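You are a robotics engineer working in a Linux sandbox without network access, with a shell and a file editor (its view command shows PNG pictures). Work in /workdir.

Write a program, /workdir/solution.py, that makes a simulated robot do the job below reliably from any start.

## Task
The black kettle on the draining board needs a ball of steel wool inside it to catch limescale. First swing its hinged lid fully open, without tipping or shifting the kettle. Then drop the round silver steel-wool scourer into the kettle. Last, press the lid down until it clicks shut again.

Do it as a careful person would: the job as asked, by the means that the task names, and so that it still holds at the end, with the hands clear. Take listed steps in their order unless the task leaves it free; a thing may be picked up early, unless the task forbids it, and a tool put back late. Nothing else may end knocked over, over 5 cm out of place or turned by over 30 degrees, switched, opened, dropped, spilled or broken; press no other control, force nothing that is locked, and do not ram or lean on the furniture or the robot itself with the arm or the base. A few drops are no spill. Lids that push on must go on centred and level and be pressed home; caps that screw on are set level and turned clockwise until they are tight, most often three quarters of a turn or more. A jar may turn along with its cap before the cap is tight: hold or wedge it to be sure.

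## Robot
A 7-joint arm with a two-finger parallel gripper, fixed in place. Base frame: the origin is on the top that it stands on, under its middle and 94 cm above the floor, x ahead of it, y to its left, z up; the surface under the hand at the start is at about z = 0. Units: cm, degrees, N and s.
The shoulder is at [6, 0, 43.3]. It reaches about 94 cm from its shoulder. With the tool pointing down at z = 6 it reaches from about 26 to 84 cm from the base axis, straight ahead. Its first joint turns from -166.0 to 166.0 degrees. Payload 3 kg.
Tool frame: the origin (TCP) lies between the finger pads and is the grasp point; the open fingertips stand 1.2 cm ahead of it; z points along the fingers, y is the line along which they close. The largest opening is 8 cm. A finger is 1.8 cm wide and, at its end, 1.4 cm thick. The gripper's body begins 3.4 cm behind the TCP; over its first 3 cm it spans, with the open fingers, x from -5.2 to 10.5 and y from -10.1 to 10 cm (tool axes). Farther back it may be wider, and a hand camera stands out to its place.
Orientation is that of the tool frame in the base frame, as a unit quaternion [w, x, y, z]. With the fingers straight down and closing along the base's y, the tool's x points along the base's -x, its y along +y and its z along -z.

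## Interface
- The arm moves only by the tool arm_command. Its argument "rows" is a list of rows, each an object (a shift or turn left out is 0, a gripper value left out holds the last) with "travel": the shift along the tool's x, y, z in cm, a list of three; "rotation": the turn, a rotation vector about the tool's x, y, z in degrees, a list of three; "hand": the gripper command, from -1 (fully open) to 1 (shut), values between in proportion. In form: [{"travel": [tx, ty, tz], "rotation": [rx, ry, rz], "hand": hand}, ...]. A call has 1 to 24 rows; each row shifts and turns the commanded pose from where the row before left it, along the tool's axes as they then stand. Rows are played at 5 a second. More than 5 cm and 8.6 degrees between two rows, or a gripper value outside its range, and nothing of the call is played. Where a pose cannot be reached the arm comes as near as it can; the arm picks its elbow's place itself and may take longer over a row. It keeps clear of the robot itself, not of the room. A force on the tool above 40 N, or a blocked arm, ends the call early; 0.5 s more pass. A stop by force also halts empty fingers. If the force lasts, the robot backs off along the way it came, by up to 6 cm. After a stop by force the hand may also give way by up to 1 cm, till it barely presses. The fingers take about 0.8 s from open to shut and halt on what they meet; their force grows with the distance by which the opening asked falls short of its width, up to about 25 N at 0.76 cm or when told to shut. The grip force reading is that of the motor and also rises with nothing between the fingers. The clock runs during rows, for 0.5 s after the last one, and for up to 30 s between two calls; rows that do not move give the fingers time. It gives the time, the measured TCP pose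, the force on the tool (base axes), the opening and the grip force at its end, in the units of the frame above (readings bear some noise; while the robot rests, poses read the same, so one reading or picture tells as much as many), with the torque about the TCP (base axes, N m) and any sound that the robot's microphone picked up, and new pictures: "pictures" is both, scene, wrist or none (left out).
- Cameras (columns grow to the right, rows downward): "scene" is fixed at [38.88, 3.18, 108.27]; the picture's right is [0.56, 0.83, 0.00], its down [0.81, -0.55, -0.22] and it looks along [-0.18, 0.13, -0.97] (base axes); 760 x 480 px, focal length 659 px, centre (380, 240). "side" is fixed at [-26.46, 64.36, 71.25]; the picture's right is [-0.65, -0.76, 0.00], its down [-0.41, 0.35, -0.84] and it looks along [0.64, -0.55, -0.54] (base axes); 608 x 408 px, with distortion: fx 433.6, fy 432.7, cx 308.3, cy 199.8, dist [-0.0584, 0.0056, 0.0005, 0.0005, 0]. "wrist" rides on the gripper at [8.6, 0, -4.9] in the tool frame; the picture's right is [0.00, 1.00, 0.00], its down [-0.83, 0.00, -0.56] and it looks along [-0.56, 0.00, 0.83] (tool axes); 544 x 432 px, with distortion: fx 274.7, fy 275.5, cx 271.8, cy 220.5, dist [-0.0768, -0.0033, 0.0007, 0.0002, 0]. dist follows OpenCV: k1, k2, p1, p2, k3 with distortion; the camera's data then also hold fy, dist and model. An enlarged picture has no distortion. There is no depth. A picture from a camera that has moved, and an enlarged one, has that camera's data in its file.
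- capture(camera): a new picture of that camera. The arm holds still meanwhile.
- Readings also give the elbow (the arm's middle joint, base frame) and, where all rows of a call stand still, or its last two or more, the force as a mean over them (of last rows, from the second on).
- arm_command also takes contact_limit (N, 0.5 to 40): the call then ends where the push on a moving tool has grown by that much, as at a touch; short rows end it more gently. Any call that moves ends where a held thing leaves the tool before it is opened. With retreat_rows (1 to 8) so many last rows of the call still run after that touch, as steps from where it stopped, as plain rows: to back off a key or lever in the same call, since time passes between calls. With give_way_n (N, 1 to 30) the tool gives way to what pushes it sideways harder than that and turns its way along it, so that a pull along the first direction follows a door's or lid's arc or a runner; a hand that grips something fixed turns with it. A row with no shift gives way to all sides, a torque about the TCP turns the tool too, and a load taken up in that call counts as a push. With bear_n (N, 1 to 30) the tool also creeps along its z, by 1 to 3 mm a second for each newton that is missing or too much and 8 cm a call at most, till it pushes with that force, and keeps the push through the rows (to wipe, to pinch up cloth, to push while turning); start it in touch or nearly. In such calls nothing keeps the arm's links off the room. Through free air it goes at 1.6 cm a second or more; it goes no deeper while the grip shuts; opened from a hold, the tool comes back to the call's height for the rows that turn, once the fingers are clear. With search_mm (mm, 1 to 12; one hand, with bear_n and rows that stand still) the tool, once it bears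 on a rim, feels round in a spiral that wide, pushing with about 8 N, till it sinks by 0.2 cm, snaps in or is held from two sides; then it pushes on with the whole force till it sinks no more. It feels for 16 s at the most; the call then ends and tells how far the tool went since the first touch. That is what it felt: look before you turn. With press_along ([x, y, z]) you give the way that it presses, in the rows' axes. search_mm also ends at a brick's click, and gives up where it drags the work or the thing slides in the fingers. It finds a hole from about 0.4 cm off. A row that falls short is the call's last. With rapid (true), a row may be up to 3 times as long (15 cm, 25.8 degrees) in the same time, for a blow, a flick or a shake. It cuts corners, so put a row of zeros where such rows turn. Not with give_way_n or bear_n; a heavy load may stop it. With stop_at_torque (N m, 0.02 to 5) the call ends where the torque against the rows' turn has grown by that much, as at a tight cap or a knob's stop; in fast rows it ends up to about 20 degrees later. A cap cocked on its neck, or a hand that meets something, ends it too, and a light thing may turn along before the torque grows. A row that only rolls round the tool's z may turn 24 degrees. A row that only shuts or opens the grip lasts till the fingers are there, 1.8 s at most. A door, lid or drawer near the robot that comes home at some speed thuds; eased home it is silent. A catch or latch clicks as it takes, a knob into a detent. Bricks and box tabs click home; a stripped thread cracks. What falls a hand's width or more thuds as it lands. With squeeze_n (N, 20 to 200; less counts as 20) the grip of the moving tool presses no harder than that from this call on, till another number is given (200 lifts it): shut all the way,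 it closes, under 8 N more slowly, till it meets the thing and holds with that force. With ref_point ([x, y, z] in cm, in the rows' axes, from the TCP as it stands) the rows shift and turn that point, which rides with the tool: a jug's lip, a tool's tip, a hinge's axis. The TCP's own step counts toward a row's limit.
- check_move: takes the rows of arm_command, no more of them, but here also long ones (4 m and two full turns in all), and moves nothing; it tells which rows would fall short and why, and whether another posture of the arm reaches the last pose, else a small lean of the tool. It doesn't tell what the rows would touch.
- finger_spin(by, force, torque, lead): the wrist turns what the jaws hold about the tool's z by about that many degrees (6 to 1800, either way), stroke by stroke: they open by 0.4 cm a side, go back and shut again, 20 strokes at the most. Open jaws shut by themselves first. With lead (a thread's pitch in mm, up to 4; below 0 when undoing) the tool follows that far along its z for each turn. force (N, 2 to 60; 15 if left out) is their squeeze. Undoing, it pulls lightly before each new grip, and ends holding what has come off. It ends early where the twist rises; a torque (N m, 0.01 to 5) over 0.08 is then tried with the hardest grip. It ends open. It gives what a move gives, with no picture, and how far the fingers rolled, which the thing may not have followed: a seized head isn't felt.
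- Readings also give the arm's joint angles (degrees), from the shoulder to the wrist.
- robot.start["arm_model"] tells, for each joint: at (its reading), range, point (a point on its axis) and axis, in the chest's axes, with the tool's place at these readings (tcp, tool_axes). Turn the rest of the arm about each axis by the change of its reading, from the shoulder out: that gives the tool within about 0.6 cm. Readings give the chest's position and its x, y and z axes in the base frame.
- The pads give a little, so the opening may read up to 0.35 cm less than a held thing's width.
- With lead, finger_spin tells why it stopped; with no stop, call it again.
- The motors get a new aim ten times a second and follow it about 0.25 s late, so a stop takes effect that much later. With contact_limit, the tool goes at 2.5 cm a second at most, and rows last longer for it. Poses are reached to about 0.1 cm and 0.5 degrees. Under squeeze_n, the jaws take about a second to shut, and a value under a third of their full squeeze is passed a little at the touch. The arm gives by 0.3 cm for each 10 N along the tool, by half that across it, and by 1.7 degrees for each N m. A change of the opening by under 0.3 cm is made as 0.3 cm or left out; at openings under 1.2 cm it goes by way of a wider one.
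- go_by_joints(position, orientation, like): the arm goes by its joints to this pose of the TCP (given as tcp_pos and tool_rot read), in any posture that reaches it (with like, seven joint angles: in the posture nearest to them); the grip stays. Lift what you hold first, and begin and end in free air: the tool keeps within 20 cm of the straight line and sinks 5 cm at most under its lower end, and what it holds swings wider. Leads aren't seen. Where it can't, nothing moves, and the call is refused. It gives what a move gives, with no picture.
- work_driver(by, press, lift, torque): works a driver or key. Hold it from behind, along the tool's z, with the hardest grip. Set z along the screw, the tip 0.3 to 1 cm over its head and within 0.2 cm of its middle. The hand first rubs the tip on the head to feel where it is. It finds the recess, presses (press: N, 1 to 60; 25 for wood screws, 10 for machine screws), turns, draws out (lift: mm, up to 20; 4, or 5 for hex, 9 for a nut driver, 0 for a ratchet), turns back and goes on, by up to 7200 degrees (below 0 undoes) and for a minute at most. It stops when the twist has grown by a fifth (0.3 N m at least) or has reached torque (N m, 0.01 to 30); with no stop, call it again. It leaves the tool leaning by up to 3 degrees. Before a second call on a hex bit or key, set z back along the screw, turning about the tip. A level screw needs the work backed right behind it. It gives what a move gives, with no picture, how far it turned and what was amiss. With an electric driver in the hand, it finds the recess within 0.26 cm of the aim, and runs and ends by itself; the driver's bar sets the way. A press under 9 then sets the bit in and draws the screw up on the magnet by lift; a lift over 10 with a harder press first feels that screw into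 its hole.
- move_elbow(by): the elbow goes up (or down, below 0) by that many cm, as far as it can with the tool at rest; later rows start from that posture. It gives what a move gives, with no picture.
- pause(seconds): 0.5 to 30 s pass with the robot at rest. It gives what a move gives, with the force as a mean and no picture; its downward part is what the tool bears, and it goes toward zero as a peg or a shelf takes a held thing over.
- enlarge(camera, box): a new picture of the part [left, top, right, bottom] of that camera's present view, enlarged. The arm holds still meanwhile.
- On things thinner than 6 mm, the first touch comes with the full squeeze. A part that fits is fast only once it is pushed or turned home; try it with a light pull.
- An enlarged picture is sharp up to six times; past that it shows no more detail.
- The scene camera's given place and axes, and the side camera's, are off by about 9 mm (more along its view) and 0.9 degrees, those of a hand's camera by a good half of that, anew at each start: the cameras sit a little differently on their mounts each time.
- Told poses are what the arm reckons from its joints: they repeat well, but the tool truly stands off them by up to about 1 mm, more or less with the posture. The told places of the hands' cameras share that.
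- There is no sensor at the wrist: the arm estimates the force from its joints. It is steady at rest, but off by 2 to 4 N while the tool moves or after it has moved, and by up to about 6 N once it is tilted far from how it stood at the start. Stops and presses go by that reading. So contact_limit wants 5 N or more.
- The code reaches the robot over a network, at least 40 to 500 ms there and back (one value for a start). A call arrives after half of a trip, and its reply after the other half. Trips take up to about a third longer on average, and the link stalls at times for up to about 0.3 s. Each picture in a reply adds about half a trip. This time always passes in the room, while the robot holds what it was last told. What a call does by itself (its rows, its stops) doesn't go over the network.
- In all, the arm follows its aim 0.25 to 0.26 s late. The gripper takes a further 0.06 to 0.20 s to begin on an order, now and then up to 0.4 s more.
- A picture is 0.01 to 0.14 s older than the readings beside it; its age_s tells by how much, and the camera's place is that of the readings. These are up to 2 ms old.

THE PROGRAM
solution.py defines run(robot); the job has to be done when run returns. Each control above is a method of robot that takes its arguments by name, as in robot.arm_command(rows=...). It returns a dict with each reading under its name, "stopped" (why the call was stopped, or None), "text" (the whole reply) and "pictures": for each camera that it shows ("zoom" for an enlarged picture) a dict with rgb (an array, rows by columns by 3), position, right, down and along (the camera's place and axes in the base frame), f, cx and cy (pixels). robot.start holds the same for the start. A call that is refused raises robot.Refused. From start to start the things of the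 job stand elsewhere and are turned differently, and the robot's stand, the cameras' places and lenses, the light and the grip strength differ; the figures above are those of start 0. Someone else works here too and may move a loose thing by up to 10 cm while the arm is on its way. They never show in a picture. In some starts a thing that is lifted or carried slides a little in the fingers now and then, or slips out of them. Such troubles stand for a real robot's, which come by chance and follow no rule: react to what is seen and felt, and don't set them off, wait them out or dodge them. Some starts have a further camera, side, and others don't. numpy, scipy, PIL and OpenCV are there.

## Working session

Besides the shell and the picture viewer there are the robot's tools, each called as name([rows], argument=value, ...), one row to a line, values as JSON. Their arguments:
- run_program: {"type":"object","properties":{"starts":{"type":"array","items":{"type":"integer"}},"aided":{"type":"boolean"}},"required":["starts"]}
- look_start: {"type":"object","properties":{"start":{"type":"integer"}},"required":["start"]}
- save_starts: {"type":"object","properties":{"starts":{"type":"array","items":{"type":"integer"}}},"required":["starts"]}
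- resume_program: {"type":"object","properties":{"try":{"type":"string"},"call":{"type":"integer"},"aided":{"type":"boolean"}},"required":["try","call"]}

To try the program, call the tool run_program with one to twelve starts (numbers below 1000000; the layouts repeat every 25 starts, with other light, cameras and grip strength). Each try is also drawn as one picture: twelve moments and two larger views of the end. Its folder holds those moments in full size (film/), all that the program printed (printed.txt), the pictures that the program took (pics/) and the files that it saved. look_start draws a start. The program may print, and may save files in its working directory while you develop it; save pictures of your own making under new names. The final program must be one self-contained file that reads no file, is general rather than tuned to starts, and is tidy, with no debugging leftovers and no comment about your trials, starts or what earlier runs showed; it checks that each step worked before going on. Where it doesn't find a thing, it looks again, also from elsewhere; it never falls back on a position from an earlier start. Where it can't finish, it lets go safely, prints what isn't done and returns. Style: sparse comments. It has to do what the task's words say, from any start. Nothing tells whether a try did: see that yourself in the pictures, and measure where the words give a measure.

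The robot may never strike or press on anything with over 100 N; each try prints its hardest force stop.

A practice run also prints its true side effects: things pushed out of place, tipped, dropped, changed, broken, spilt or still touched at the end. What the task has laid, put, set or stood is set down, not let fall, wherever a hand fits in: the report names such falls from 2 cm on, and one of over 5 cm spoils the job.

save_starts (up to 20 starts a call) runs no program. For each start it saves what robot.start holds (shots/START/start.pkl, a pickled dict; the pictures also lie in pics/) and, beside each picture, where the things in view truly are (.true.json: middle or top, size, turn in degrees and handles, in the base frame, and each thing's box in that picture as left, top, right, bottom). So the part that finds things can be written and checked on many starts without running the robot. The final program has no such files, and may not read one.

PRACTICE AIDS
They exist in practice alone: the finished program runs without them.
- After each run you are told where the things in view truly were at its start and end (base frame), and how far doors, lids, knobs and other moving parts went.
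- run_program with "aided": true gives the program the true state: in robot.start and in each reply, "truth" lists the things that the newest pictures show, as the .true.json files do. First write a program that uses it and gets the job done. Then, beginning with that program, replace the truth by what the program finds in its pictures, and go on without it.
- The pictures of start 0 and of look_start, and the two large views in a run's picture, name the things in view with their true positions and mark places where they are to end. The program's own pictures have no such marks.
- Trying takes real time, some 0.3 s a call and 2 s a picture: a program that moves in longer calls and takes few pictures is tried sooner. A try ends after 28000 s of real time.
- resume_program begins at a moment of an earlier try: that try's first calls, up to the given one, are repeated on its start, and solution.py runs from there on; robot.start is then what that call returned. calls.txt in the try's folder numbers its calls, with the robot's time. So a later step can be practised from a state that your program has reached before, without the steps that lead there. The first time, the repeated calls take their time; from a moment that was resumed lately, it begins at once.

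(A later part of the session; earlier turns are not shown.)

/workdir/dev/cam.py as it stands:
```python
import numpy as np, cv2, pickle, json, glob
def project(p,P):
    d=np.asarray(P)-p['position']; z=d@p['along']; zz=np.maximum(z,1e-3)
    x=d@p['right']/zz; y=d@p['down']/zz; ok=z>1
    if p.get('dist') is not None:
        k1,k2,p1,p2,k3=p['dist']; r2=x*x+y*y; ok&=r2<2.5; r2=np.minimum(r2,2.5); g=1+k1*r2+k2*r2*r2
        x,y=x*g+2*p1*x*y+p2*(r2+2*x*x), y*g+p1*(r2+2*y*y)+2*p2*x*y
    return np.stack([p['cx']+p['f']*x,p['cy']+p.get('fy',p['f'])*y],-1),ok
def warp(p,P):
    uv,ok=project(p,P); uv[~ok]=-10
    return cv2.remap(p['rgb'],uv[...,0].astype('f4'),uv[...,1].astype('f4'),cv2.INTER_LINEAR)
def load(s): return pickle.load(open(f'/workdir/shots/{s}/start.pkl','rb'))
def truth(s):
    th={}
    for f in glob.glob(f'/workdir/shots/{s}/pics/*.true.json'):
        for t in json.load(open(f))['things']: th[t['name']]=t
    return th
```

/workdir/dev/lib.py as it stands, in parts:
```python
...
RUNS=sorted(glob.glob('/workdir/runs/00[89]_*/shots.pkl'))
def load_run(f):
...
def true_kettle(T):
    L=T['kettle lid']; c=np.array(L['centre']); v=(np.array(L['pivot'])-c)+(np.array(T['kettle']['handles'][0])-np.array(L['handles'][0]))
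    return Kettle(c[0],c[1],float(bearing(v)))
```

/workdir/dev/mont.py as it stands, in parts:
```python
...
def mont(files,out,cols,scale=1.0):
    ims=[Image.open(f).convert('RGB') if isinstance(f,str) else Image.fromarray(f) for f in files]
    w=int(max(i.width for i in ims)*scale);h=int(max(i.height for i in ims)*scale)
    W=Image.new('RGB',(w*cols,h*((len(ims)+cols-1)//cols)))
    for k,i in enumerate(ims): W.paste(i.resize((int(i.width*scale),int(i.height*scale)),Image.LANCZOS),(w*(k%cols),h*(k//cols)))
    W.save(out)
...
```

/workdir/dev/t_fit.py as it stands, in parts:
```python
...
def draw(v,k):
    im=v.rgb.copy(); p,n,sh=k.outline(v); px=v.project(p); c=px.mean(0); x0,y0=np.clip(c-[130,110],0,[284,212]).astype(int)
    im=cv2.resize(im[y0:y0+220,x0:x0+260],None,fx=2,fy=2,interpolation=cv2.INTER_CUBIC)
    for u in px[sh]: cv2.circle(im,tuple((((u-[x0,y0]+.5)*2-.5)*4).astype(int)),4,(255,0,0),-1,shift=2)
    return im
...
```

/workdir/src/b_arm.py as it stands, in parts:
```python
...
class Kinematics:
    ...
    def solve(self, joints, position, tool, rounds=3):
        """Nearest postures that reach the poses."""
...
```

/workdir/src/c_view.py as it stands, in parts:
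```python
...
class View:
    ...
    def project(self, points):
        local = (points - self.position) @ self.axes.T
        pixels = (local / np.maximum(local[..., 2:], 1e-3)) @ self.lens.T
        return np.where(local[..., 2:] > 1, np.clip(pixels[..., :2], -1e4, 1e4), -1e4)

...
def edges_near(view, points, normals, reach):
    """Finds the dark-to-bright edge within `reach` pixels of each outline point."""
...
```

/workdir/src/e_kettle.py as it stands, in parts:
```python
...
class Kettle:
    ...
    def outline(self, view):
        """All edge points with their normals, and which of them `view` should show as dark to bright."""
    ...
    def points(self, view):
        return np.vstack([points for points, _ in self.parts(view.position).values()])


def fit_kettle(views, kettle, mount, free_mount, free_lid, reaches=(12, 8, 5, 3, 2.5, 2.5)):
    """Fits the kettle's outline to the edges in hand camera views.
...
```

```bash
cd /workdir; cat src/d_wall.py src/e_kettle.py
```

```text
# ---------------------------------------------------------------- walls

def room_yaw(views):
    """The direction, modulo 90 degrees, that most level lines in the pictures take."""
    angles, weights = [], []
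    for view in views:
        lines = cv2.createLineSegmentDetector().detect(view.grey)[0]
        if lines is None:
            continue
        a, b = lines[:, 0, :2], lines[:, 0, 2:]
        normals = unit(np.cross(view.rays(a), view.rays(b)))
        length = np.linalg.norm(a - b, axis=1)
        good = (length > 25) & (abs(normals[:, 2]) > 0.08) & (sample(view.mask, (a + b) / 2) > 0.5)
        angles += list(bearing(normals[good]))
        weights += list((length * np.linalg.norm(normals[:, :2], axis=1))[good])
    trials = np.arange(0, 90, 0.25)
    off = (np.array(angles) - trials[:, None] + 45) % 90 - 45
    return trials[np.argmax(np.exp(-(off / 1.5) ** 2) @ np.array(weights))]


def wall_agreement(views, joints, normal, distance):
    """How well the dark lines of the views coincide on an upright plane."""
    along, cell = np.cross(UP, normal), 0.5
    grid = (normal * distance - 90 * along + 4 * UP, cell * along, cell * UP, (360, 130))
    seen = []
    for view, image in zip(views, joints):
        if view.position @ normal < distance - 5:
            mask = view.warp(view.mask, *grid) > 0.99
            if mask.sum() > 1000:
                lines = blur(view.warp(image, *grid), 1.0)
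                seen.append(((lines - blur(lines, 5))[::2, ::2] * mask[::2, ::2], mask[::2, ::2]))
    total = 0.0
    for (a, in_a), (b, in_b) in itertools.combinations(seen, 2):
        both = in_a & in_b
        if both.sum() > 200:
            a, b = a[both], b[both]
            total += a @ b / np.sqrt((a @ a) * (b @ b) + 1e-6) * np.sqrt(both.sum())
    return total


def dark_lines(view):
    ridge = cv2.morphologyEx(blur(view.log, 0.8), cv2.MORPH_BLACKHAT, np.ones((9, 9), np.uint8))
    return np.clip(ridge - 0.02, 0, 0.08) * (view.mask > 0.99)

# ---------------------------------------------------------------- the kettle

BOTTLE_RADIUS, BOTTLE_HEIGHT = 4.2, 22.0
RIM_HEIGHT = 19.6
HINGE = np.array([5.85, 0.0, 19.9])
KNOB = np.array([-1.6, 0.0, 22.2])
OPEN = 82.0
LID = np.array([5.9, 19.9, -4.3])                 # radius, height, x of the straight front edge
BODY = np.array([[7.7, 1.0], [6.0, 19.3]])        # radius and height at the foot and under the rim
MOUTH = np.array([[5.55, 19.6]])
SPOUT = np.array([[-4.6, 3.3, 19.6], [-5.5, 2.2, 19.6], [-6.5, 1.3, 19.6], [-7.2, 0.5, 19.6]])
HANDLE = np.array([[7.0, 17.8], [9.8, 17.7], [11.2, 16.6], [11.8, 14.5], [12.2, 7.0], [11.3, 4.9], [8.5, 4.0]])
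HANDLE_RADIUS = np.array([1.1, 1.1])


def ring(radius, height, angles):
    """Points on a level circle, with their tangents and outward directions."""
    out = heading(np.array(angles, float))
    return radius * out + height * UP, np.cross(UP, out), out


def chain(corners, count):
    """Points and tangents along a line through the corners."""
    shares = (np.arange(count) + 0.5)[:, None] / count
    points = np.vstack([a + shares * (b - a) for a, b in zip(corners, corners[1:])])
    return points, np.repeat(unit(np.diff(corners, axis=0)), count, axis=0)


class Kettle:
    """Its own frame has x towards the handle and the origin under the middle of the lid."""

    def __init__(self, x, y, yaw, lid=0.0):
        self.origin, self.yaw, self.lid = np.array([x, y, 0.0]), yaw, lid
        self.axes = turn(yaw * UP)

    @property
    def state(self):
        return np.array([*self.origin[:2], self.yaw, self.lid])

    def place(self, points):
        return self.origin + np.asarray(points) @ self.axes.T

    def knob(self, angle):
        return self.place(HINGE + turn([0, angle, 0]) @ (KNOB - HINGE))

    def distance(self, points):
        local = (points - self.origin) @ self.axes
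        body = pillar_distance(local, np.zeros(2), np.interp(local[..., 2], [2, RIM_HEIGHT], [7.8, 6.1]), RIM_HEIGHT)
        on_lid = HINGE + (local - HINGE) @ turn([0, self.lid, 0])
        return np.minimum.reduce([
            body, box_distance(local, [0, -1.5, 2], [13.6, 1.5, 19.2]),
            box_distance(local, [-8.3, -2, 14], [0, 2, RIM_HEIGHT]),
            pillar_distance(local, 11 * heading(-62.0), 2.2, 3.2),
            np.maximum(pillar_distance(on_lid, np.zeros(2), 6.0, 20.7),
                       np.maximum(19.1 - on_lid[..., 2], LID[2] - on_lid[..., 0])),
            np.linalg.norm(on_lid - KNOB, axis=-1) - 1.2])

    def parts(self, eye):
        """Points and outward normals of each part's edge, as seen from `eye`."""
        eye = (eye - self.origin) @ self.axes
        swing, sides = turn([0, self.lid, 0]), (-1, 1)
        reach = np.degrees(np.arccos(LID[2] / LID[0]))
        arc = ring(LID[0], LID[1], np.linspace(-reach, reach, 48))
        front = chain(arc[0][[-1, 0]], 12) + (np.tile([-1.0, 0, 0], (12, 1)),)
        lid = [np.vstack(v) for v in zip(arc, front)]
        parts = {"lid": (HINGE + (lid[0] - HINGE) @ swing.T, lid[1] @ swing.T, lid[2] @ swing.T),
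                 "foot": ring(*BODY[0], np.arange(0, 360, 10)),
                 "mouth": ring(*MOUTH[0], np.linspace(-125, 125, 30))}
        slope = (BODY[0, 0] - BODY[1, 0]) / (BODY[1, 1] - BODY[0, 1])
        spread = np.degrees(np.arccos(np.clip((BODY[0, 0] - slope * (eye[2] - BODY[0, 1])) / np.hypot(*eye[:2]), -1, 1)))
        flanks = []
        for side in sides:
            out = heading(bearing(eye) + side * spread)
            flanks.append(chain(BODY[:, :1] * out + BODY[:, 1:] * UP, 12) + (np.tile(out, (12, 1)),))
        parts["flank"] = [np.vstack(v) for v in zip(*flanks)]
        spout, along = chain(np.vstack([SPOUT, SPOUT[::-1] * [1, -1, 1]]), 3)
        parts["spout"] = spout, along, np.cross(along, UP)
        middle, along = chain(np.insert(HANDLE, 1, 0, axis=1), 4)
        across = unit(np.cross(along, middle - eye))
        radii = HANDLE_RADIUS[[0, 1, 0]]
        offset = across * radii ** 2 / np.linalg.norm(across * radii, axis=1, keepdims=True)
        parts["handle"] = np.vstack([middle + offset, middle - offset]), np.vstack([along] * 2), np.vstack([across, -across])
        edges = {}
        for name, (points, along, out) in parts.items():
            normals = unit(np.cross(along, points - eye))
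            normals *= np.where((normals * out).sum(1, keepdims=True) < 0, -1, 1)
            edges[name] = self.place(points), normals @ self.axes.T
        return edges

    def outline(self, view):
        """All edge points with their normals, and which of them `view` should show as dark to bright."""
        parts = self.parts(view.position)
        pixels = {name: view.project(points) for name, (points, _) in parts.items()}
        rim = view.project(self.place(np.vstack([ring(*BODY[1], np.arange(0, 360, 15))[0], [-8.2, 0, RIM_HEIGHT]])))
        lid, dark = np.zeros((2,) + view.grey.shape, np.uint8)
        tube = pixels["handle"].reshape(2, -1, 2)
        hulls = [np.vstack([pixels["foot"], rim[:-1]]), rim, pixels["lid"]]
        for hull in hulls + [tube[:, k:k + 2].reshape(4, 2) for k in range(tube.shape[1] - 1)]:
            cv2.fillConvexPoly(dark, cv2.convexHull((hull * 8).astype(np.int32)), 1, shift=3)
        cv2.fillConvexPoly(lid, cv2.convexHull((pixels["lid"] * 8).astype(np.int32)), 1, shift=3)
        shown = []
        for name, (points, normals) in parts.items():
            cover = lid if name in ("mouth", "spout") else dark
            free = sample(cover, view.project(points + 0.35 * normals)) == 0
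            if name == "mouth":
                free &= self.lid > 30
            shown.append(free)
        return *(np.vstack(v) for v in zip(*parts.values())), np.concatenate(shown)

    def points(self, view):
        return np.vstack([points for points, _ in self.parts(view.position).values()])


def fit_kettle(views, kettle, mount, free_mount, free_lid, reaches=(12, 8, 5, 3, 2.5, 2.5)):
    """Fits the kettle's outline to the edges in hand camera views.

    Returns the kettle, the camera's mount and the share of the outline that lies on an edge.
    """
    start = np.r_[kettle.state, mount]
    sigma = np.r_[5, 5, 20, 10 * free_lid, np.array([0.4, 0.4, 0.6, 0.5, 0.5, 0.5]) * free_mount]
    free, values, share = np.flatnonzero(sigma), start.copy(), 0.0
    for reach in reaches:
        found, visible = [], 0
        for view in views:
            points, normals, shown = Kettle(*values[:4]).outline(view.remount(values[4:]))
            edges, outward, good, seen = edges_near(view, points, normals, reach)
            found.append((view, edges, outward, good & shown))
            visible += (seen & shown).sum()

        def misses(trial):
            model = Kettle(*trial[:4])
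            return np.concatenate([((view.remount(trial[4:]).project(model.points(view)) - edges) * outward).sum(1)[use]
                                   for view, edges, outward, use in found])

        miss = misses(values)
        if len(miss) < 30:
            return kettle, mount, 0.0
        jac = np.stack([(misses(values + 0.01 * np.eye(10)[k]) - miss) / 0.01 for k in free], 1)
        step, prior = np.zeros(len(free)), 1 / sigma[free] ** 2
        for _ in range(5):
            weights = 0.3 / (1 + ((miss + jac @ step) / (0.25 * reach)) ** 2) ** 2
            step = -np.linalg.solve(jac.T * weights @ jac + np.diag(prior),
                                    jac.T @ (weights * miss) + prior * (values - start)[free])
        values[free] += step
        share = (abs(miss + jac @ step) < 1.2).sum() / max(visible, 60)
    for view in views:
        view.remount(values[4:])
    return Kettle(*values[:4]), values[4:], share
```

```bash
cd /workdir; cat src/h_plan.py src/i_robot.py; cat dev/lib.py dev/mk.py dev/gather.py
```

```text
# ---------------------------------------------------------------- obstacles and paths

def box_distance(points, low, high):
    out = np.abs(points - (np.add(low, high) / 2)) - np.subtract(high, low) / 2
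    return np.linalg.norm(np.maximum(out, 0), axis=-1) + np.minimum(out.max(-1), 0)


def pillar_distance(points, centre, radius, top):
    side = np.linalg.norm(points[..., :2] - centre[:2], axis=-1) - radius
    above = points[..., 2] - top
    return np.hypot(np.maximum(side, 0), np.maximum(above, 0)) + np.minimum(np.maximum(side, above), 0)


class Room:
    PLATE = ([-20.5, -13.0, 6.5], [15.2, 22.3, 10.2])
    POST = np.array([-17.0, 18.0])

    def __init__(self):
        self.walls, self.bottles, self.kettle = [], [], None

    def tall_things(self):
        return self.bottles + ([self.kettle.origin] if self.kettle else [])

    def clearance(self, centres, radii, fingers_on_kettle=False):
        """The smallest gap between the robot's balls and anything else, for each posture."""
        gap = np.minimum(box_distance(centres, *self.PLATE), pillar_distance(centres, self.POST, 2.7, 200))
        fittings = np.interp(centres[..., 2] + radii, [24, 29], [0, 2.0])
        for normal, distance in self.walls:
            gap = np.minimum(gap, distance - centres @ normal - fittings)
        for bottle in self.bottles:
            gap = np.minimum(gap, pillar_distance(centres, bottle, BOTTLE_RADIUS, BOTTLE_HEIGHT))
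        gap = gap - radii
        gap[:, FINGERS:] = np.minimum(gap, centres[..., 2] - radii)[:, FINGERS:]
        if self.kettle is not None:
            first = FINGERS if fingers_on_kettle else 0
            gap[:, first:] = np.minimum(gap, self.kettle.distance(centres) - radii)[:, first:]
        hand, own = centres[:, :FINGERS + len(HAND) + 3], radii[:FINGERS + len(HAND) + 3]
        near = pillar_distance(hand, np.array([4.0, 0.0]), 9.0, 36)
        for k in (-1, -2):
            near = np.minimum(near, np.linalg.norm(hand - centres[:, k, None], axis=-1) - radii[k])
        return np.minimum(gap.min(1), (near - own).min(1))


class Planner:
    LIMIT_MARGIN = np.array([8, 5, 8, 3, 8, 5, 9])

    def __init__(self, kinematics, room):
        self.kinematics, self.room = kinematics, room

    def polar(self, positions, axes):
        """Bearing, radius, height, wrist roll and lean: coordinates in which the arm moves evenly."""
        out = (positions - self.kinematics.shoulder) * [1, 1, 0]
        yaw, lean = yaw_and_lean(axes)
        roll = wrap(bearing(out) - yaw + 45) - 45
        return np.c_[bearing(out), np.linalg.norm(out, axis=1), positions[:, 2], roll,
                     (lean * unit(out)).sum(1), (lean * np.cross(UP, unit(out))).sum(1)]

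    def poses(self, polar):
        out = heading(polar[..., 0])
        position = self.kinematics.shoulder * [1, 1, 0] + out * polar[..., 1:2] + UP * polar[..., 2:3]
        lean = out * polar[..., 4:5] + np.cross(UP, out) * polar[..., 5:6]
        return position, tool_axes(polar[..., 0] - polar[..., 3], lean)

    def within_reach(self, joints, positions):
        kin = self.kinematics
        inside = (joints > kin.low + self.LIMIT_MARGIN) & (joints < kin.high - self.LIMIT_MARGIN)
        return inside.all(1) & (np.linalg.norm(kin.forward(joints)[0] - positions, axis=1) < 0.2)

    def postures(self, positions, axes):
        """Elbow-up postures for an array of poses, and whether each is within reach."""
        polar = self.polar(positions, axes)
        joints = np.tile([0.0, -20, 0, 145, 0, 55, 0], (len(polar), 1))
        joints[:, 0], joints[:, 6] = polar[:, 0], polar[:, 3]
        joints = self.kinematics.solve(joints, positions, axes, rounds=12)
        return joints, self.within_reach(joints, positions)

    def follow(self, positions, axes, joints=None):
        """Postures along paths (path, step) of the tool, and whether each path is within reach."""
        if joints is None:
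            joints, _ = self.postures(positions[:, 0], axes[:, 0])
        postures, reached = [], True
        for k in range(positions.shape[1]):
            joints = self.kinematics.solve(joints, positions[:, k], axes[:, k], rounds=4)
            postures.append(joints)
            reached = reached & self.within_reach(joints, positions[:, k])
        return np.stack(postures, 1), reached

    def gaps(self, joints, opening, load=0.0, fingers_on_kettle=False):
        """Clearance in each posture. `load` is the radius of what the fingers hold."""
        centres, radii = self.kinematics.body(joints.reshape(-1, 7), opening)
        if load:
            centres[:, 0], radii[0] = centres[:, :FINGERS].mean(1), load
        return self.room.clearance(centres, radii, fingers_on_kettle).reshape(joints.shape[:-1])

    def route(self, joints, goal, opening, load=0.0):
        """Postures between which the joints can go straight to `goal`, or None."""
        first, last = self.polar(*self.kinematics.forward(np.array([joints, goal]))[:2])
        stops, rolls = [], (None, first[3:], last[3:], [0, 0, 0], [-180, 0, 0])
        for radius, height, roll in itertools.product((0, 27, 30, 34, 42), (0, 22, 33, 38, 46), rolls):
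            a, b = first.copy(), last.copy()
            a[2], b[2] = max(a[2], height), max(b[2], height)
            c, d = a.copy(), b.copy()
            if radius:
                c[1] = d[1] = radius
            if height:
                c[2] = d[2] = height
            if roll is not None:
                c[3:] = d[3:] = roll
            stops.append([a, c, d, b])
        stops = np.array(stops)
        middle, reached = self.postures(*self.poses(stops.reshape(-1, 6)))
        middle, reached = middle.reshape(-1, 4, 7), reached.reshape(-1, 4)
        for end, posture in ((first, joints), (last, goal)):
            same = np.isclose(stops, end).all(2)
            middle[same], reached[same] = posture, True
        ways = np.array([[joints, *m, goal] for m in middle[reached.all(1)]] + [[joints] + [goal] * 5])
        dense = np.concatenate([np.linspace(ways[:, k], ways[:, k + 1], n + 1, axis=1)[:, k > 0:]
                                for k, n in enumerate((5, 10, 16, 10, 5))], 1)
        dense[-1] = np.linspace(joints, goal, dense.shape[1])
        gaps = self.gaps(dense, opening, load)
        steps = np.linalg.norm(np.diff(dense, axis=1) * [0.7, 0.7, 0.4, 0.7, 0.3, 0.3, 0.15], axis=2)
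        hops = np.abs(np.diff(ways, axis=1)).max(2) > 0.5
        cost = (steps * (1 + np.maximum(5 - gaps[:, 1:], 0) ** 2)).sum(1) + 8 * hops.sum(1)
        cost[gaps.min(1) < min(1.5, gaps[0, 0] - 0.3, gaps[0, -1] - 0.3)] = np.inf
        best = np.argmin(cost)
        return ways[best, 1:][hops[best]] if np.isfinite(cost[best]) else None

    def viewpoints(self, joints, target, distance, slant, earlier=()):
        """Postures from which the hand camera sees `target`, the best first.

        Good ones look down at about `slant` from the vertical and differ from the `earlier` views.
        """
        random, count = np.random.default_rng(len(earlier)), 900
        leans = random.uniform(0, 28, count)
        axes = tool_axes(random.uniform(0, 360, count), heading(random.uniform(0, 360, count)) * leans[:, None])
        right, down = random.uniform(-0.5, 0.5, count), random.uniform(-0.45, 0.05, count)
        ray = unit(CAMERA_ALONG + np.outer(right, CAMERA_RIGHT) + np.outer(down, np.cross(CAMERA_ALONG, CAMERA_RIGHT)))
        sight, far = np.einsum("nij,nj->ni", axes, ray), random.uniform(1.0, 1.45, count)
        cameras = target - sight * (distance * far)[:, None]
        postures, reached = self.postures(cameras - axes @ CAMERA_AT, axes)
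        gaps = self.gaps(postures, 8.0)
        score = (4 * np.minimum(gaps, 6) - abs(np.degrees(np.arccos(-sight[:, 2])) - slant) - 30 * far
                 - 10 * abs(right) - 0.2 * leans - 0.08 * abs(postures - joints).max(1))
        if earlier:
            score += 0.3 * np.min([np.minimum(abs(wrap(bearing(axes[:, :, 1]) - bearing(v.axes[0]))), 70)
                                   + 4 * np.minimum(np.linalg.norm(cameras - v.position, axis=1), 12)
                                   for v in earlier], 0)
        good = reached & (gaps > 2.5) & (sight[:, 2] < -0.6)
        for other in self.room.tall_things():
            if np.linalg.norm(other[:2] - target[:2]) > 8:
                line = np.linspace(cameras, np.broadcast_to(target, cameras.shape), 20)
                score -= 40 * (pillar_distance(line, other, 8, 22).min(0) < 0)
        return [postures[k] for k in np.argsort(-score) if good[k]][:6]


def rows_along(position, axes, path, step, swing):
    """Rows for arm_command through the poses of `path`, skipping those that lie very close."""
    rows = []
    for k, (goal, goal_axes) in enumerate(path):
        rotation = turn_of(axes.T @ goal_axes)
        size = max(np.linalg.norm(goal - position) / step, np.linalg.norm(rotation) / swing)
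        if size < 0.5 and k < len(path) - 1:
            continue
        count = max(1, int(np.ceil(size)))
        for _ in range(count):
            rows.append({"travel": (axes.T @ (goal - position) / count).tolist(),
                         "rotation": (rotation / count).tolist()})
            axes = axes @ turn(rotation / count)
        position = goal
    return rows


# ---------------------------------------------------------------- moving and looking

class Arm:
    def __init__(self, robot, room):
        self.robot, self.reading, self.sounds = robot, robot.start, []
        self.kinematics = Kinematics(robot.start)
        self.planner = Planner(self.kinematics, room)

    @property
    def pose(self):
        return pose_of(self.reading)

    @property
    def joints(self):
        return np.array(self.reading["joint angles"], float)

    @property
    def opening(self):
        return self.reading["gripper_width"]

    def note(self, reply):
        self.reading = reply
        if reply.get("heard"):
            self.sounds.append(str(reply["heard"]))
        return not reply["stopped"]

    def slide(self, path, step=2.0, swing=6.0, **options):
        """Takes the tool through the poses in straight lines. False if something stopped it."""
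        rows = rows_along(*self.pose, path, step, swing)
        return all(self.note(self.robot.arm_command(rows=rows[k:k + 24], **options)) for k in range(0, len(rows), 24))

    def set_fingers(self, opening):
        self.note(self.robot.arm_command(rows=[{"hand": float(1 - opening / 4)}]))
        return self.opening

    def travel(self, goal, load=0.0):
        """Goes round the obstacles to a posture. False if there is no way or the arm was stopped."""
        stops = self.planner.route(self.joints, goal, self.opening, load)
        if stops is None:
            return False
        for stop in stops:
            hops = int(np.ceil(max(abs(stop - self.joints)[:6].max() / 60, 1)))
            for posture in np.linspace(self.joints, stop, hops + 1)[1:]:
                position, axes = (v[0] for v in self.kinematics.forward(posture[None])[:2])
                try:
                    done = self.note(self.robot.go_by_joints(
                        position=position.tolist(), like=posture.tolist(),
                        orientation=np.roll(Rotation.from_matrix(axes).as_quat(), 1).tolist()))
                except self.robot.Refused:
                    print("REFUSED", posture.round())  # DEV
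                    between = self.kinematics.forward(np.linspace(self.joints, posture, 9)[1:])
                    done = self.slide(list(zip(*between[:2])), step=3.0)
                if not done or np.linalg.norm(self.pose[0] - position) > 1.5:
                    print("TRAVEL FAILED", self.reading["text"], position)  # DEV
                    return False
        return True

    def view_of(self, camera, picture):
        centres, radii = self.kinematics.body(self.joints[None], self.opening)
        count = FINGERS if camera == "wrist" else len(radii)
        return View(picture, (centres[0, :count], radii[:count]), on_hand=camera == "wrist")

    def look(self, camera="wrist"):
        return self.view_of(camera, self.robot.capture(camera=camera)["pictures"][camera])

    def look_at(self, target, distance, slant, earlier=()):
        for posture in self.planner.viewpoints(self.joints, target, distance, slant, earlier):
            if self.travel(posture):
                return self.look()
        return None

import sys,glob; sys.path.insert(0,'/workdir/dev')
from cam import load,truth,pickle; from mont import mont
for f in sorted(glob.glob('/workdir/src/[a-x]_*.py')): exec(compile(open(f).read(),f,'exec'))
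STARTS=[s for s in range(25) if s!=12]
WALL={**{s:(-45,45) for s in (0,2,3,4,5,7,11,14,18,10,15,24,9)},6:(45,45),**{s:(0,45) for s in (1,8,13,16,19)},**{s:(0,40) for s in (17,20,23)},21:(-90,45),22:(-90,45)}
def start_views(s,cams=('scene','wrist','side')):
    d=load(s); K=Kinematics(d); c,r=K.body(np.array([d['joint angles']]),8)
    return [View(d['pictures'][k],(c[0],r) if k!='wrist' else (c[0][:8],r[:8]),k=='wrist') for k in cams]
RUNS=sorted(glob.glob('/workdir/runs/00[89]_*/shots.pkl'))
def load_run(f):
    d=pickle.load(open(f,'rb')); s=int(f.split('start')[1].split('/')[0]); K=Kinematics(d['start']); out=[]
    def mk(cam,pic,rd,tag):
        c,r=K.body(np.array([rd['joint angles']]),rd['gripper_width']); n=8 if cam=='wrist' else len(r)
        v=View(pic,(c[0,:n],r[:n]),cam=='wrist'); v.tag=tag; v.cam=cam; v.reading=rd; return v
    out=[mk(k,p,d['start'],'start') for k,p in d['start']['pictures'].items()]
    out+=[mk(x['cam'],x['pic'],x['reading'],x['tag']) for x in d['shots']]
    T=dict(truth(s%25)); T.update(d['shots'][-1]['truth'])
    return s,out,T,K
def true_kettle(T):
    L=T['kettle lid']; c=np.array(L['centre']); v=(np.array(L['pivot'])-c)+(np.array(T['kettle']['handles'][0])-np.array(L['handles'][0]))
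    return Kettle(c[0],c[1],float(bearing(v)))
from lib import *
TAB={tuple(truth(s)['kettle lid']['centre'][:2]):WALL[s] for s in STARTS}
src=''.join(open(f).read() for f in sorted(glob.glob('/workdir/src/[a-x]_*.py')))
open('/workdir/solution.py','w').write(src+f'\nTAB={TAB}\n'+open(sys.argv[1]).read())

import pickle,time
def things(r):
    t=r['truth']
    if isinstance(t,dict): t=t.get('things',t)
    return {x['name']:x for x in t}
def run(robot):
    room=Room(); arm=Arm(robot,room); shots=[]; T=things(robot.start); tag=['']
    def look(cam='wrist'):
        r=robot.capture(camera=cam); T.update(things(r))
        shots.append(dict(tag=tag[0],cam=cam,pic=r['pictures'][cam],reading={k:v for k,v in arm.reading.items() if k not in('pictures','truth')},truth=dict(T)))
        return arm.view_of(cam,r['pictures'][cam])
    arm.look=look
    p,R=arm.pose; out=(p-arm.kinematics.shoulder)*[1,1,0]; r=np.linalg.norm(out); inn=-unit(out)*np.clip(r-30,0,8)
    tag[0]='first'
    for d in (inn+4*UP,inn+10*UP):
        arm.slide([(p+d,R)],step=3); look()
    c=T['kettle lid']['centre']; key=min(TAB,key=lambda k:np.hypot(k[0]-c[0],k[1]-c[1])); az,dist=TAB[key]
    room.walls=[(heading(float(az)),dist)]
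    def looks(t,target,dist,slant,n):
        tag[0]=t; V=[]
        for i in range(n):
            c=T['kettle lid']['centre']; room.kettle=Kettle(c[0],c[1],T['kettle']['yaw'])
            if 'washing-up liquid bottle' in T: room.bottles=[np.array(T['washing-up liquid bottle']['centre'])]
            t0=time.process_time(); v=arm.look_at(target,dist,slant,V)
            if v is None: print('no view',t); return
            V.append(v)
    lid=np.array(c)
    looks('kfar',lid*[1,1,.5],42,20,1); look('scene')
    looks('kettle',lid-[0,0,3],24,20,4)
    looks('sfar',np.array(T['steel scourer']['centre']),42,20,2); look('scene')
    looks('scourer',np.array(T['steel scourer']['centre']),22,20,2)
    pickle.dump(dict(start={k:v for k,v in robot.start.items()},shots=shots),open('shots.pkl','wb'))
    print('cpu',time.process_time())
```

```bash
cd /workdir; cat dev/t_fit.py dev/t_shape.py dev/t_wall.py dev/cam.py dev/mont.py; cat dev/e3.py dev/e4.py dev/base.py; ls runs; nproc; python3 -c "
import sys; sys.path.insert(0,'dev')
from lib import *
import json; print(json.dumps(truth(0),indent=0).replace('\n',' '))"
```

```text
from lib import *
import time
def draw(v,k):
    im=v.rgb.copy(); p,n,sh=k.outline(v); px=v.project(p); c=px.mean(0); x0,y0=np.clip(c-[130,110],0,[284,212]).astype(int)
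    im=cv2.resize(im[y0:y0+220,x0:x0+260],None,fx=2,fy=2,interpolation=cv2.INTER_CUBIC)
    for u in px[sh]: cv2.circle(im,tuple((((u-[x0,y0]+.5)*2-.5)*4).astype(int)),4,(255,0,0),-1,shift=2)
    return im
if __name__=='__main__':
    ims=[]
    for f in RUNS:
        s,A,T,K=load_run(f); V=[v for v in A if v.tag=='kettle']; k0=true_kettle(T); t=time.time()
        k,m,sh=fit_kettle(V,Kettle(*(k0.state+[.5,-.5,4,0])),np.zeros(6),1,0)
        print(s,(k.state-k0.state).round(2),m.round(2),round(sh,2),round(time.time()-t,1))
        if s in (22,6,25): ims+=[draw(v,k) for v in V[:3]]
    mont(ims,'/workdir/pics/a.png',3,0.9)
from lib import *
c=0.05
D=[(true_kettle(T),v) for s,A,T,K in map(load_run,RUNS) for v in A]+[(true_kettle(truth(s)),v) for s in STARTS for v in start_views(s)]
def avg(o,u,w,size,sel):
    a=0;m=0;n=0
    for k,v in D:
        d=unit((v.position-k.origin-[0,0,15])@k.axes)
        if not sel(v,d): continue
        g=(k.place(o),k.axes@u*c,k.axes@w*c,size); kk=v.warp(v.mask,*g); im=v.warp(v.grey,*g).astype('f4'); a=a+np.clip(im/np.percentile(v.grey,70),0,1)*kk; m=m+kk; n+=1
    print(n); return cv2.cvtColor((np.sqrt(a/(m+1e-3))*255).astype('u1'),cv2.COLOR_GRAY2RGB)
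def grid(im,x0,y0,sy):
    for x in range(-10,16,2):
        cv2.putText(im,str(x),(int((x-x0)/c)-5,10),0,.35,(255,0,0))
        for y in range(-12,26,2):
            cv2.circle(im,(int((x-x0)/c),int(sy*(y-y0)/c)),1,(255,0,0),-1); cv2.putText(im,str(y),(0,int(sy*(y-y0)/c)+3),0,.35,(255,0,0))
    return im
X,Y=np.eye(3)[:2]
a=grid(avg([-11,-12,19.7],X,Y,(540,500),lambda v,d:getattr(v,'tag','')=='kettle'),-11,-12,1)
b=grid(avg([-11,0,24],X,-UP,(540,500),lambda v,d:abs(d[1])>0.55),-11,24,-1)
e=grid(avg([0,-11,24],Y,-UP,(540,500),lambda v,d:abs(d[0])>0.55 and abs(d[1])<.35),-11,24,-1)
mont([a,b,e],'/workdir/pics/a.png',3,1)
from lib import *
import time
for f in RUNS:
    s,A,T,K=load_run(f); out=[]
    for sel in (lambda v:v.tag in('start','first') and v.cam=='wrist', lambda v:v.tag in('start','first') and v.cam!='side', lambda v:v.cam=='wrist'):
        V=[v for v in A if sel(v)]; t=time.time(); y=room_yaw(V); J=[dark_lines(v) for v in V]; D=np.arange(25,100,1.0); res=[]
        for k in range(4):
            sc=np.array([wall_agreement(V,J,heading(y+90*k),d) for d in D]); i=sc.argmax(); far=abs(D-D[i])>4
            res.append((round(float(sc[i])),float(wrap(y+90*k)),int(D[i]),round(float(sc[far].max()))))
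        out.append(' '.join(map(str,sorted(res)[::-1][:2])))
    print(s,WALL[s%25],' | '.join(out),round(time.time()-t,1))
    if s in (49,35):
        room=Room(); room.walls=[(heading(-45.),45)]; c=T['kettle lid']['centre']; room.kettle=Kettle(c[0],c[1],T['kettle']['yaw']); P=Planner(K,room); q=np.array(A[-1].reading['joint angles'])
        for g in P.viewpoints(q,np.array(T['steel scourer']['centre']),42,20)[:1]: r=P.route(q,g,8); print(q.round(),g.round(),r if r is None else r.round())
import numpy as np, cv2, pickle, json, glob
def project(p,P):
    d=np.asarray(P)-p['position']; z=d@p['along']; zz=np.maximum(z,1e-3)
    x=d@p['right']/zz; y=d@p['down']/zz; ok=z>1
    if p.get('dist') is not None:
        k1,k2,p1,p2,k3=p['dist']; r2=x*x+y*y; ok&=r2<2.5; r2=np.minimum(r2,2.5); g=1+k1*r2+k2*r2*r2
        x,y=x*g+2*p1*x*y+p2*(r2+2*x*x), y*g+p1*(r2+2*y*y)+2*p2*x*y
    return np.stack([p['cx']+p['f']*x,p['cy']+p.get('fy',p['f'])*y],-1),ok
def warp(p,P):
    uv,ok=project(p,P); uv[~ok]=-10
    return cv2.remap(p['rgb'],uv[...,0].astype('f4'),uv[...,1].astype('f4'),cv2.INTER_LINEAR)
def load(s): return pickle.load(open(f'/workdir/shots/{s}/start.pkl','rb'))
def truth(s):
    th={}
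    for f in glob.glob(f'/workdir/shots/{s}/pics/*.true.json'):
        for t in json.load(open(f))['things']: th[t['name']]=t
    return th
import sys
from PIL import Image
def mont(files,out,cols,scale=1.0):
    ims=[Image.open(f).convert('RGB') if isinstance(f,str) else Image.fromarray(f) for f in files]
    w=int(max(i.width for i in ims)*scale);h=int(max(i.height for i in ims)*scale)
    W=Image.new('RGB',(w*cols,h*((len(ims)+cols-1)//cols)))
    for k,i in enumerate(ims): W.paste(i.resize((int(i.width*scale),int(i.height*scale)),Image.LANCZOS),(w*(k%cols),h*(k//cols)))
    W.save(out)
if __name__=='__main__': mont(sys.argv[4:],sys.argv[1],int(sys.argv[2]),float(sys.argv[3]))
def run(robot):
    a=A(robot)
    lid=np.array([40.1,19.9,19.9]); piv=np.array([43.45,15.2,19.9]); knob=np.array([39.1,21.2,22.2]); sc=np.array([30,36.8,1.8])
    yaw=-54; h=np.array([np.cos(np.radians(yaw)),np.sin(np.radians(yaw)),0]); ax=np.cross(Z,h)
    ps=robot.capture(camera='side')['pictures']['side']
    def st(tag,c=lid+[0,0,5]):
        d=c-ps['position']; u=ps['cx']+ps['f']*d@ps['right']/(d@ps['along']); v=ps['cy']+ps['f']*d@ps['down']/(d@ps['along'])
        r=a.r; print(tag,r['tcp_pos'],r['contact_force'],r['gripper_width'],r['grip_force'],r['stopped'],[k+':'+str(r[k]) for k in r if k not in ('stopped','text','clock','tcp_pos','tool_rot','contact_force','wrist_torque','gripper_width','grip_force','joint angles','elbow','chest position','chest axes','pictures','truth')])
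        r=a.snap('side',box=[int(u-75),int(v-50),int(u+75),int(v+50)]); t=things(r); print('     ',t.get('kettle lid',{}).get('now'),t.get('kettle',{}).get('centre'),t.get('steel scourer',{}).get('centre'))
    R=down(-54)
    a.go([(sc+[0,0,35],R)],hand=-1)
    a.go([(sc+[0,0,12],R)]); a.snap(); a.snap(box=[170,100,370,260])
    a.go([(sc+[0,0,5],R)]); a.snap()
    a.go([(sc+[0,0,0.2],R)],step=0.5,contact_limit=8); st('down',sc); a.snap()
    a.hand(1); st('grip',sc); a.snap()
    a.go([(sc+[0,0,5],R)],step=1); st('lift',sc); a.snap()
    a.go([(sc+[0,0,33],R)],step=3); st('up')
    S=rotm(ax,-20)@R; m=lid-h*0.8
    a.go([(m+[0,0,16]-h*3,S)],step=3); a.snap()
    a.go([(m+[0,0,2.6],S)],step=0.5,contact_limit=8); st('mouth'); a.snap()
    a.hand(-1); st('drop'); a.snap()
    a.go([(m+[0,0,16]-h*3,S)],step=2); st('up'); 
    p,S=look_pose(lid,24,yaw,25); a.go([(p,S)]); a.snap(box=[136,112,408,328])
    def at(th):
        M=rotm(ax,th); k=piv+M@(knob-piv); S=rotm(ax,th*0.25); return k+S@[0,0,0.3],S@R
    p,S=at(82); a.go([(p-8*S[:,2],S)],hand=-0.3); a.go([(p,S)],step=1); a.hand(1); st('regrip')
    for ths in ([70,60],[50,40],[30,20],[10,5]):
        a.go([at(t) for t in ths],step=0.6,turn=3); st('th %d'%ths[-1])
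        a.hand(-0.3); a.r=robot.pause(seconds=1); st('   let go')
        t=things(a.snap('side'))['kettle lid']['now']
        if abs(t-ths[-1])>5: break
        a.hand(1)
    a.hand(-0.3)
    p,S=pose(a.r); a.go([(p+[0,0,6],R)]); a.go([(knob+[0,0,6],R)],hand=1); st('above')
    for lim in (5,10,20):
        a.go([(knob+[0,0,0],R)],step=0.3,contact_limit=lim); st('press %d'%lim); print(a.r['text'])
    a.go([(knob+[0,0,10],R)]); st('end')
    a.save()
def run(robot):
    a=A(robot); a.show('start'); print(a.r['elbow'])
    a.r=robot.move_elbow(by=30); a.show('elbow'); print(a.r['text'])
    a.r=robot.move_elbow(by=30); a.show('elbow'); print(a.r['elbow'])
    def gj(p,R,like):
        q=np.roll(Rot.from_matrix(R).as_quat(),1)
        try: a.r=robot.go_by_joints(position=list(map(float,p)),orientation=q.tolist(),like=like); a.show('gj')
        except robot.Refused as e: print('refused',e)
    gj([50,0,40],down(0),[0,-20,0,140,0,60,0]); print(a.r['text'])
    gj([40,-14,40],down(-22),[-22,-30,0,150,0,60,0])
    gj([25,-24,40],down(-10),[-50,-40,0,160,0,60,-40])
    gj([25,-24,40],down(-60),[-50,-40,0,160,0,60,10])
    gj([25,-23,40],down(-60),[-50,-40,0,160,0,60,10])
    gj([25,-23,40],down(-60),[-70,-40,20,160,10,60,10])
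    gj([45,20,40],down(170),[27,-20,0,140,0,60,-143])
import numpy as np, cv2, pickle, time
from scipy.spatial.transform import Rotation as Rot
Z=np.array([0,0,1.])
def unit(v):
    v=np.asarray(v,float); return v/np.linalg.norm(v)
def rotm(axis,deg): return Rot.from_rotvec(unit(axis)*np.radians(deg)).as_matrix()
def pose(r):
    w,x,y,z=r['tool_rot']; return np.array(r['tcp_pos'],float),Rot.from_quat([x,y,z,w]).as_matrix()
def down(yaw):
    return rotm(Z,yaw)@np.diag([-1.,1,-1])
def rows_for(p,R,way,step=4.0,turn=8.0,hand=None):
    rows=[]
    for q,S in way:
        rv=Rot.from_matrix(R.T@S).as_rotvec(degrees=True)
        n=max(1,int(np.ceil(max(np.linalg.norm(q-p)/step,np.linalg.norm(rv)/turn))))
        d=(q-p)/n; dR=Rot.from_rotvec(rv/n,degrees=True).as_matrix()
        for i in range(n):
            row={'travel':(R.T@d).tolist(),'rotation':(rv/n).tolist()}
            if hand is not None: row['hand']=hand
            rows.append(row); R=R@dR
        p=q
    return rows
class A:
    def __init__(s,robot):
        s.robot=robot; s.r=robot.start; s.shots=[]
    def show(s,tag=''):
        r=s.r; print(tag,'t',r['clock'],r['tcp_pos'],r['tool_rot'],'F',r['contact_force'],'T',r['wrist_torque'],'w',r['gripper_width'],r['grip_force'],'q',r['joint angles'],r['stopped'],[l for l in r['text'].split('\n') if 'sound' in l.lower() or 'click' in l.lower()])
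    def go(s,way,step=4.,turn=8.,hand=None,**kw):
        p,R=pose(s.r); rows=rows_for(p,R,way,step,turn,hand)
        for i in range(0,len(rows),24):
            s.r=s.robot.arm_command(rows=rows[i:i+24],**kw)
            if s.r['stopped']: break
        return s.r
    def hand(s,h,**kw):
        s.r=s.robot.arm_command(rows=[{'hand':h}],**kw); return s.r
    def snap(s,cam='wrist',box=None):
        r=s.robot.capture(camera=cam) if box is None else s.robot.enlarge(camera=cam,box=box)
        pic=list(r['pictures'].values())[0]
        s.shots.append(dict(pic=pic,cam=cam,tcp=s.r['tcp_pos'],rot=s.r['tool_rot'],truth=r.get('truth'),q=s.r['joint angles']))
        return r
    def save(s): pickle.dump(s.shots,open('shots.pkl','wb'))
def things(r):
    t=r['truth']
    if isinstance(t,dict): t=t.get('things',t)
    return {x['name']:x for x in t}
CAM=np.array([8.6,0,-4.9]); ALONG=np.array([-.5623,0,.827])
def look_pose(target,dist,yaw,pitch):
    R=down(yaw); R=R@rotm([0,1,0],pitch)
    return np.asarray(target)-dist*(R@ALONG)-R@CAM,R
003_start2
004_start2
005_start2
006_start22
006_start9
007_start22
008_start22
008_start6
008_start9
009_start25
009_start28
009_start32
009_start35
009_start38
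009_start41
009_start42
009_start43
009_start44
009_start49
2
{ "kettle lid": { "name": "kettle lid", "centre": [ 36.1, 10.0, 19.9 ], "handles": [ [ 36.9, 8.6, 22.2 ] ], "moves": "turns", "axis": [ -0.89, -0.46, 0.0 ], "pivot": [ 33.5, 15.2, 19.9 ], "now": -0.0, "shut_open": [ 0.0, 82.0 ], "box": [ 366, 288, 454, 377 ] }, "steel scourer": { "name": "steel scourer", "centre": [ 29.1, 42.3, 1.8 ], "size": [ 7.4, 7.4, 3.5 ], "yaw": 0.0, "tilt": 0, "foot_top_z": [ 0.0, 3.5 ], "box": [ 516, 175, 561, 218 ] }, "kettle": { "name": "kettle", "centre": [ 34.9, 12.6, 9.8 ], "size": [ 21.9, 15.6, 19.6 ], "yaw": 118.0, "tilt": 0, "foot_top_z": [ 0.0, 19.6 ], "handles": [ [ 30.6, 20.9, 11.3 ] ], "box": [ 357, 254, 456, 391 ] }, "washing-up liquid bottle flip lid": { "name": "washing-up liquid bottle flip lid", "centre": [ 41.7, 42.7, 20.6 ], "handles": [ [ 41.0, 41.9, 20.2 ] ], "moves": "turns", "axis": [ 0.78, -0.63, 0.0 ], "pivot": [ 42.6, 43.9, 20.9 ], "now": 176.0, "shut_open": [ 0.0, 185.0 ] }, "washing-up liquid bottle cap": { "name": "washing-up liquid bottle cap", "centre": [ 43.5, 45.0, 20.3 ], "size": [ 3.2, 3.2, 2.7 ], "yaw": -39.0, "tilt": 0, "foot_top_z": [ 19.0, 21.7 ] }, "kitchen light switch": { "name": "kitchen light switch", "centre": [ 58.4, -3.1, 34.1 ], "handles": [ [ 58.1, -2.7, 35.7 ] ], "moves": "turns", "axis": [ -0.71, -0.71, 0.0 ], "pivot": [ 58.6, -3.3, 34.1 ], "now": 5.0, "shut_open": [ -5.0, 5.0 ] }, "tap lever": { "name": "tap lever", "centre": [ 82.2, 39.9, 31.0 ], "handles": [ [ 76.5, 45.7, 27.8 ] ], "moves": "turns", "axis": [ 0.71, 0.71, 0.0 ], "pivot": [ 84.0, 38.2, 31.0 ], "now": -0.0, "shut_open": [ 0.0, 26.0 ] }, "washing-up liquid bottle": { "name": "washing-up liquid bottle", "centre": [ 43.5, 45.0, 10.2 ], "size": [ 6.7, 4.4, 20.3 ], "yaw": -39.0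, "tilt": 0, "foot_top_z": [ 0.0, 20.3 ], "box": [ 588, 228, 625, 274 ] } }
```

View /workdir/start0/pics/000_scene.png

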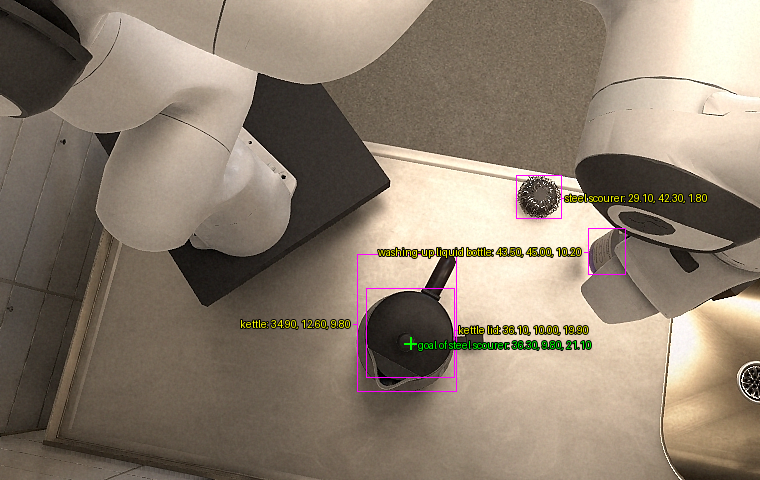

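```bash
cd /workdir; sed -i 's|    return Kettle(c\[0\],c\[1\],float(bearing(v)))|    c=c-0.3*unit(v*[1,1,0]); return Kettle(c[0],c[1],float(bearing(v)))|' dev/lib.py
cat > dev/t_cal.py <<'E'
from lib import *
import lib, time
from t_fit import draw
names=['LID','BODY','SPOUT','HANDLE','HANDLE_RADIUS']
arrs=[getattr(lib,n) for n in names]
idx=[(0,(0,)),(0,(1,)),(0,(2,)),(1,(0,0)),(1,(0,1)),(1,(1,0))]+[(2,(i,j)) for i in range(4) for j in (0,1)]+[(3,(i,j)) for i in range(7) for j in (0,1)]+[(4,(0,)),(4,(1,))]
D=[]
for f in RUNS:
    s,A,T,K=load_run(f); V=[v for v in A if v.tag=='kettle']; k0=true_kettle(T)
    k,m,sh=fit_kettle(V,k0,np.zeros(6),1,0); D.append([s,V,k0,k,m])
for it,reach in enumerate((8,6,5,4,3,3,2.5)):
    H=np.zeros((len(idx),)*2); g=np.zeros(len(idx)); tot=0;n=0
    for d in D:
        s,V,k0,k,m=d
        k,m,sh=fit_kettle(V,k,m,1,0,(3,2.5)); d[3:]=k,m; tot+=sh
        F=[]
        for v in V:
            p,nn,shown=k.outline(v); e,o,good,seen=edges_near(v,p,nn,reach); F.append((v,e,o,good&shown))
        mis=lambda:np.concatenate([((v.project(k.points(v))-e)*o).sum(1)[u] for v,e,o,u in F])
        r=mis(); J=[]
        for a,i in idx:
            arrs[a][i]+=.01; J.append((mis()-r)/.01); arrs[a][i]-=.01
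        J=np.array(J).T; w=1/(1+(r/(.4*reach))**2)**2; H+=J.T*w@J; g+=J.T@(w*r)
    st=-np.linalg.solve(H+60*np.eye(len(idx)),g)
    for (a,i),x in zip(idx,st): arrs[a][i]+=x
    print(it,round(tot/len(D),3),abs(st).max().round(2))
for n,a in zip(names,arrs): print(n,a.round(2).tolist())
ims=[]
for s,V,k0,k,m in D:
    k,m,sh=fit_kettle(V,k,np.zeros(6),1,0); print(s,((k.origin-k0.origin)@k0.axes).round(2),round(k.yaw-k0.yaw,1),m.round(2),round(sh,2))
    if s in (22,6,25): ims+=[draw(v,k) for v in V[:3]]
mont(ims,'/workdir/pics/a.png',3,0.9)
E
cd dev; time python3 t_cal.py
```

```text
0 0.589 0.37
1 0.741 0.3
2 0.798 0.22
3 0.816 0.17
4 0.825 0.1
5 0.826 0.08
6 0.825 0.05
LID [5.85, 19.95, -4.26]
BODY [[7.85, 2.02], [5.9, 19.3]]
SPOUT [[-4.52, 3.25, 19.6], [-5.3, 2.35, 19.6], [-6.79, 1.28, 19.6], [-7.51, 0.51, 19.6]]
HANDLE [[7.04, 17.86], [9.86, 18.13], [11.72, 17.08], [12.25, 15.45], [12.59, 6.6], [11.15, 4.71], [8.34, 3.91]]
HANDLE_RADIUS [1.09, 1.09]
22 [ 0.03 -0.19  0.  ] -0.0 [ 0.11 -0.05  0.4  -0.16 -0.31  0.15] 0.83
6 [-0.04 -0.06  0.  ] 0.2 [ 0.42 -0.55 -0.15  0.39 -0.22 -0.36] 0.86
9 [-0.07 -0.03  0.  ] 0.1 [-0.03 -0.25  0.69  0.37  0.15  0.39] 0.77
25 [-0.02 -0.12  0.  ] 0.7 [-0.55  0.07  0.71  0.48  0.27  0.01] 0.8
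28 [-0.14 -0.07  0.  ] 0.3 [-0.5   0.03 -0.87 -0.26 -0.04 -0.08] 0.87
32 [-0.03  0.03  0.  ] -0.1 [-0.08 -0.47 -0.13 -0.17 -0.18  0.21] 0.84
35 [-0.01 -0.07  0.  ] 0.0 [-0.35 -0.    0.51 -0.3  -0.23  0.08] 0.83
38 [-0.04 -0.14  0.  ] -0.1 [ 0.18 -0.27  0.1  -0.3   0.11 -0.52] 0.81
41 [ 0.   -0.13  0.  ] 0.4 [ 0.29 -0.2   0.93 -0.09 -0.19 -0.15] 0.81
42 [-0.   -0.01  0.  ] 0.1 [-0.25 -0.07  0.7   0.17  0.13 -0.15] 0.82
43 [ 0.   -0.16  0.  ] 0.3 [ 0.2  -0.14  0.11  0.27  0.37  0.25] 0.89
44 [-0.1  -0.02  0.  ] -0.1 [ 0.29 -0.03  0.41 -0.03 -0.37 -0.33] 0.79
49 [-0.08 -0.1   0.  ] 0.6 [-0.14 -0.43  0.41 -0.07  0.   -0.43] 0.77
real	0m18.595s
user	0m18.844s
sys	0m0.436s
```

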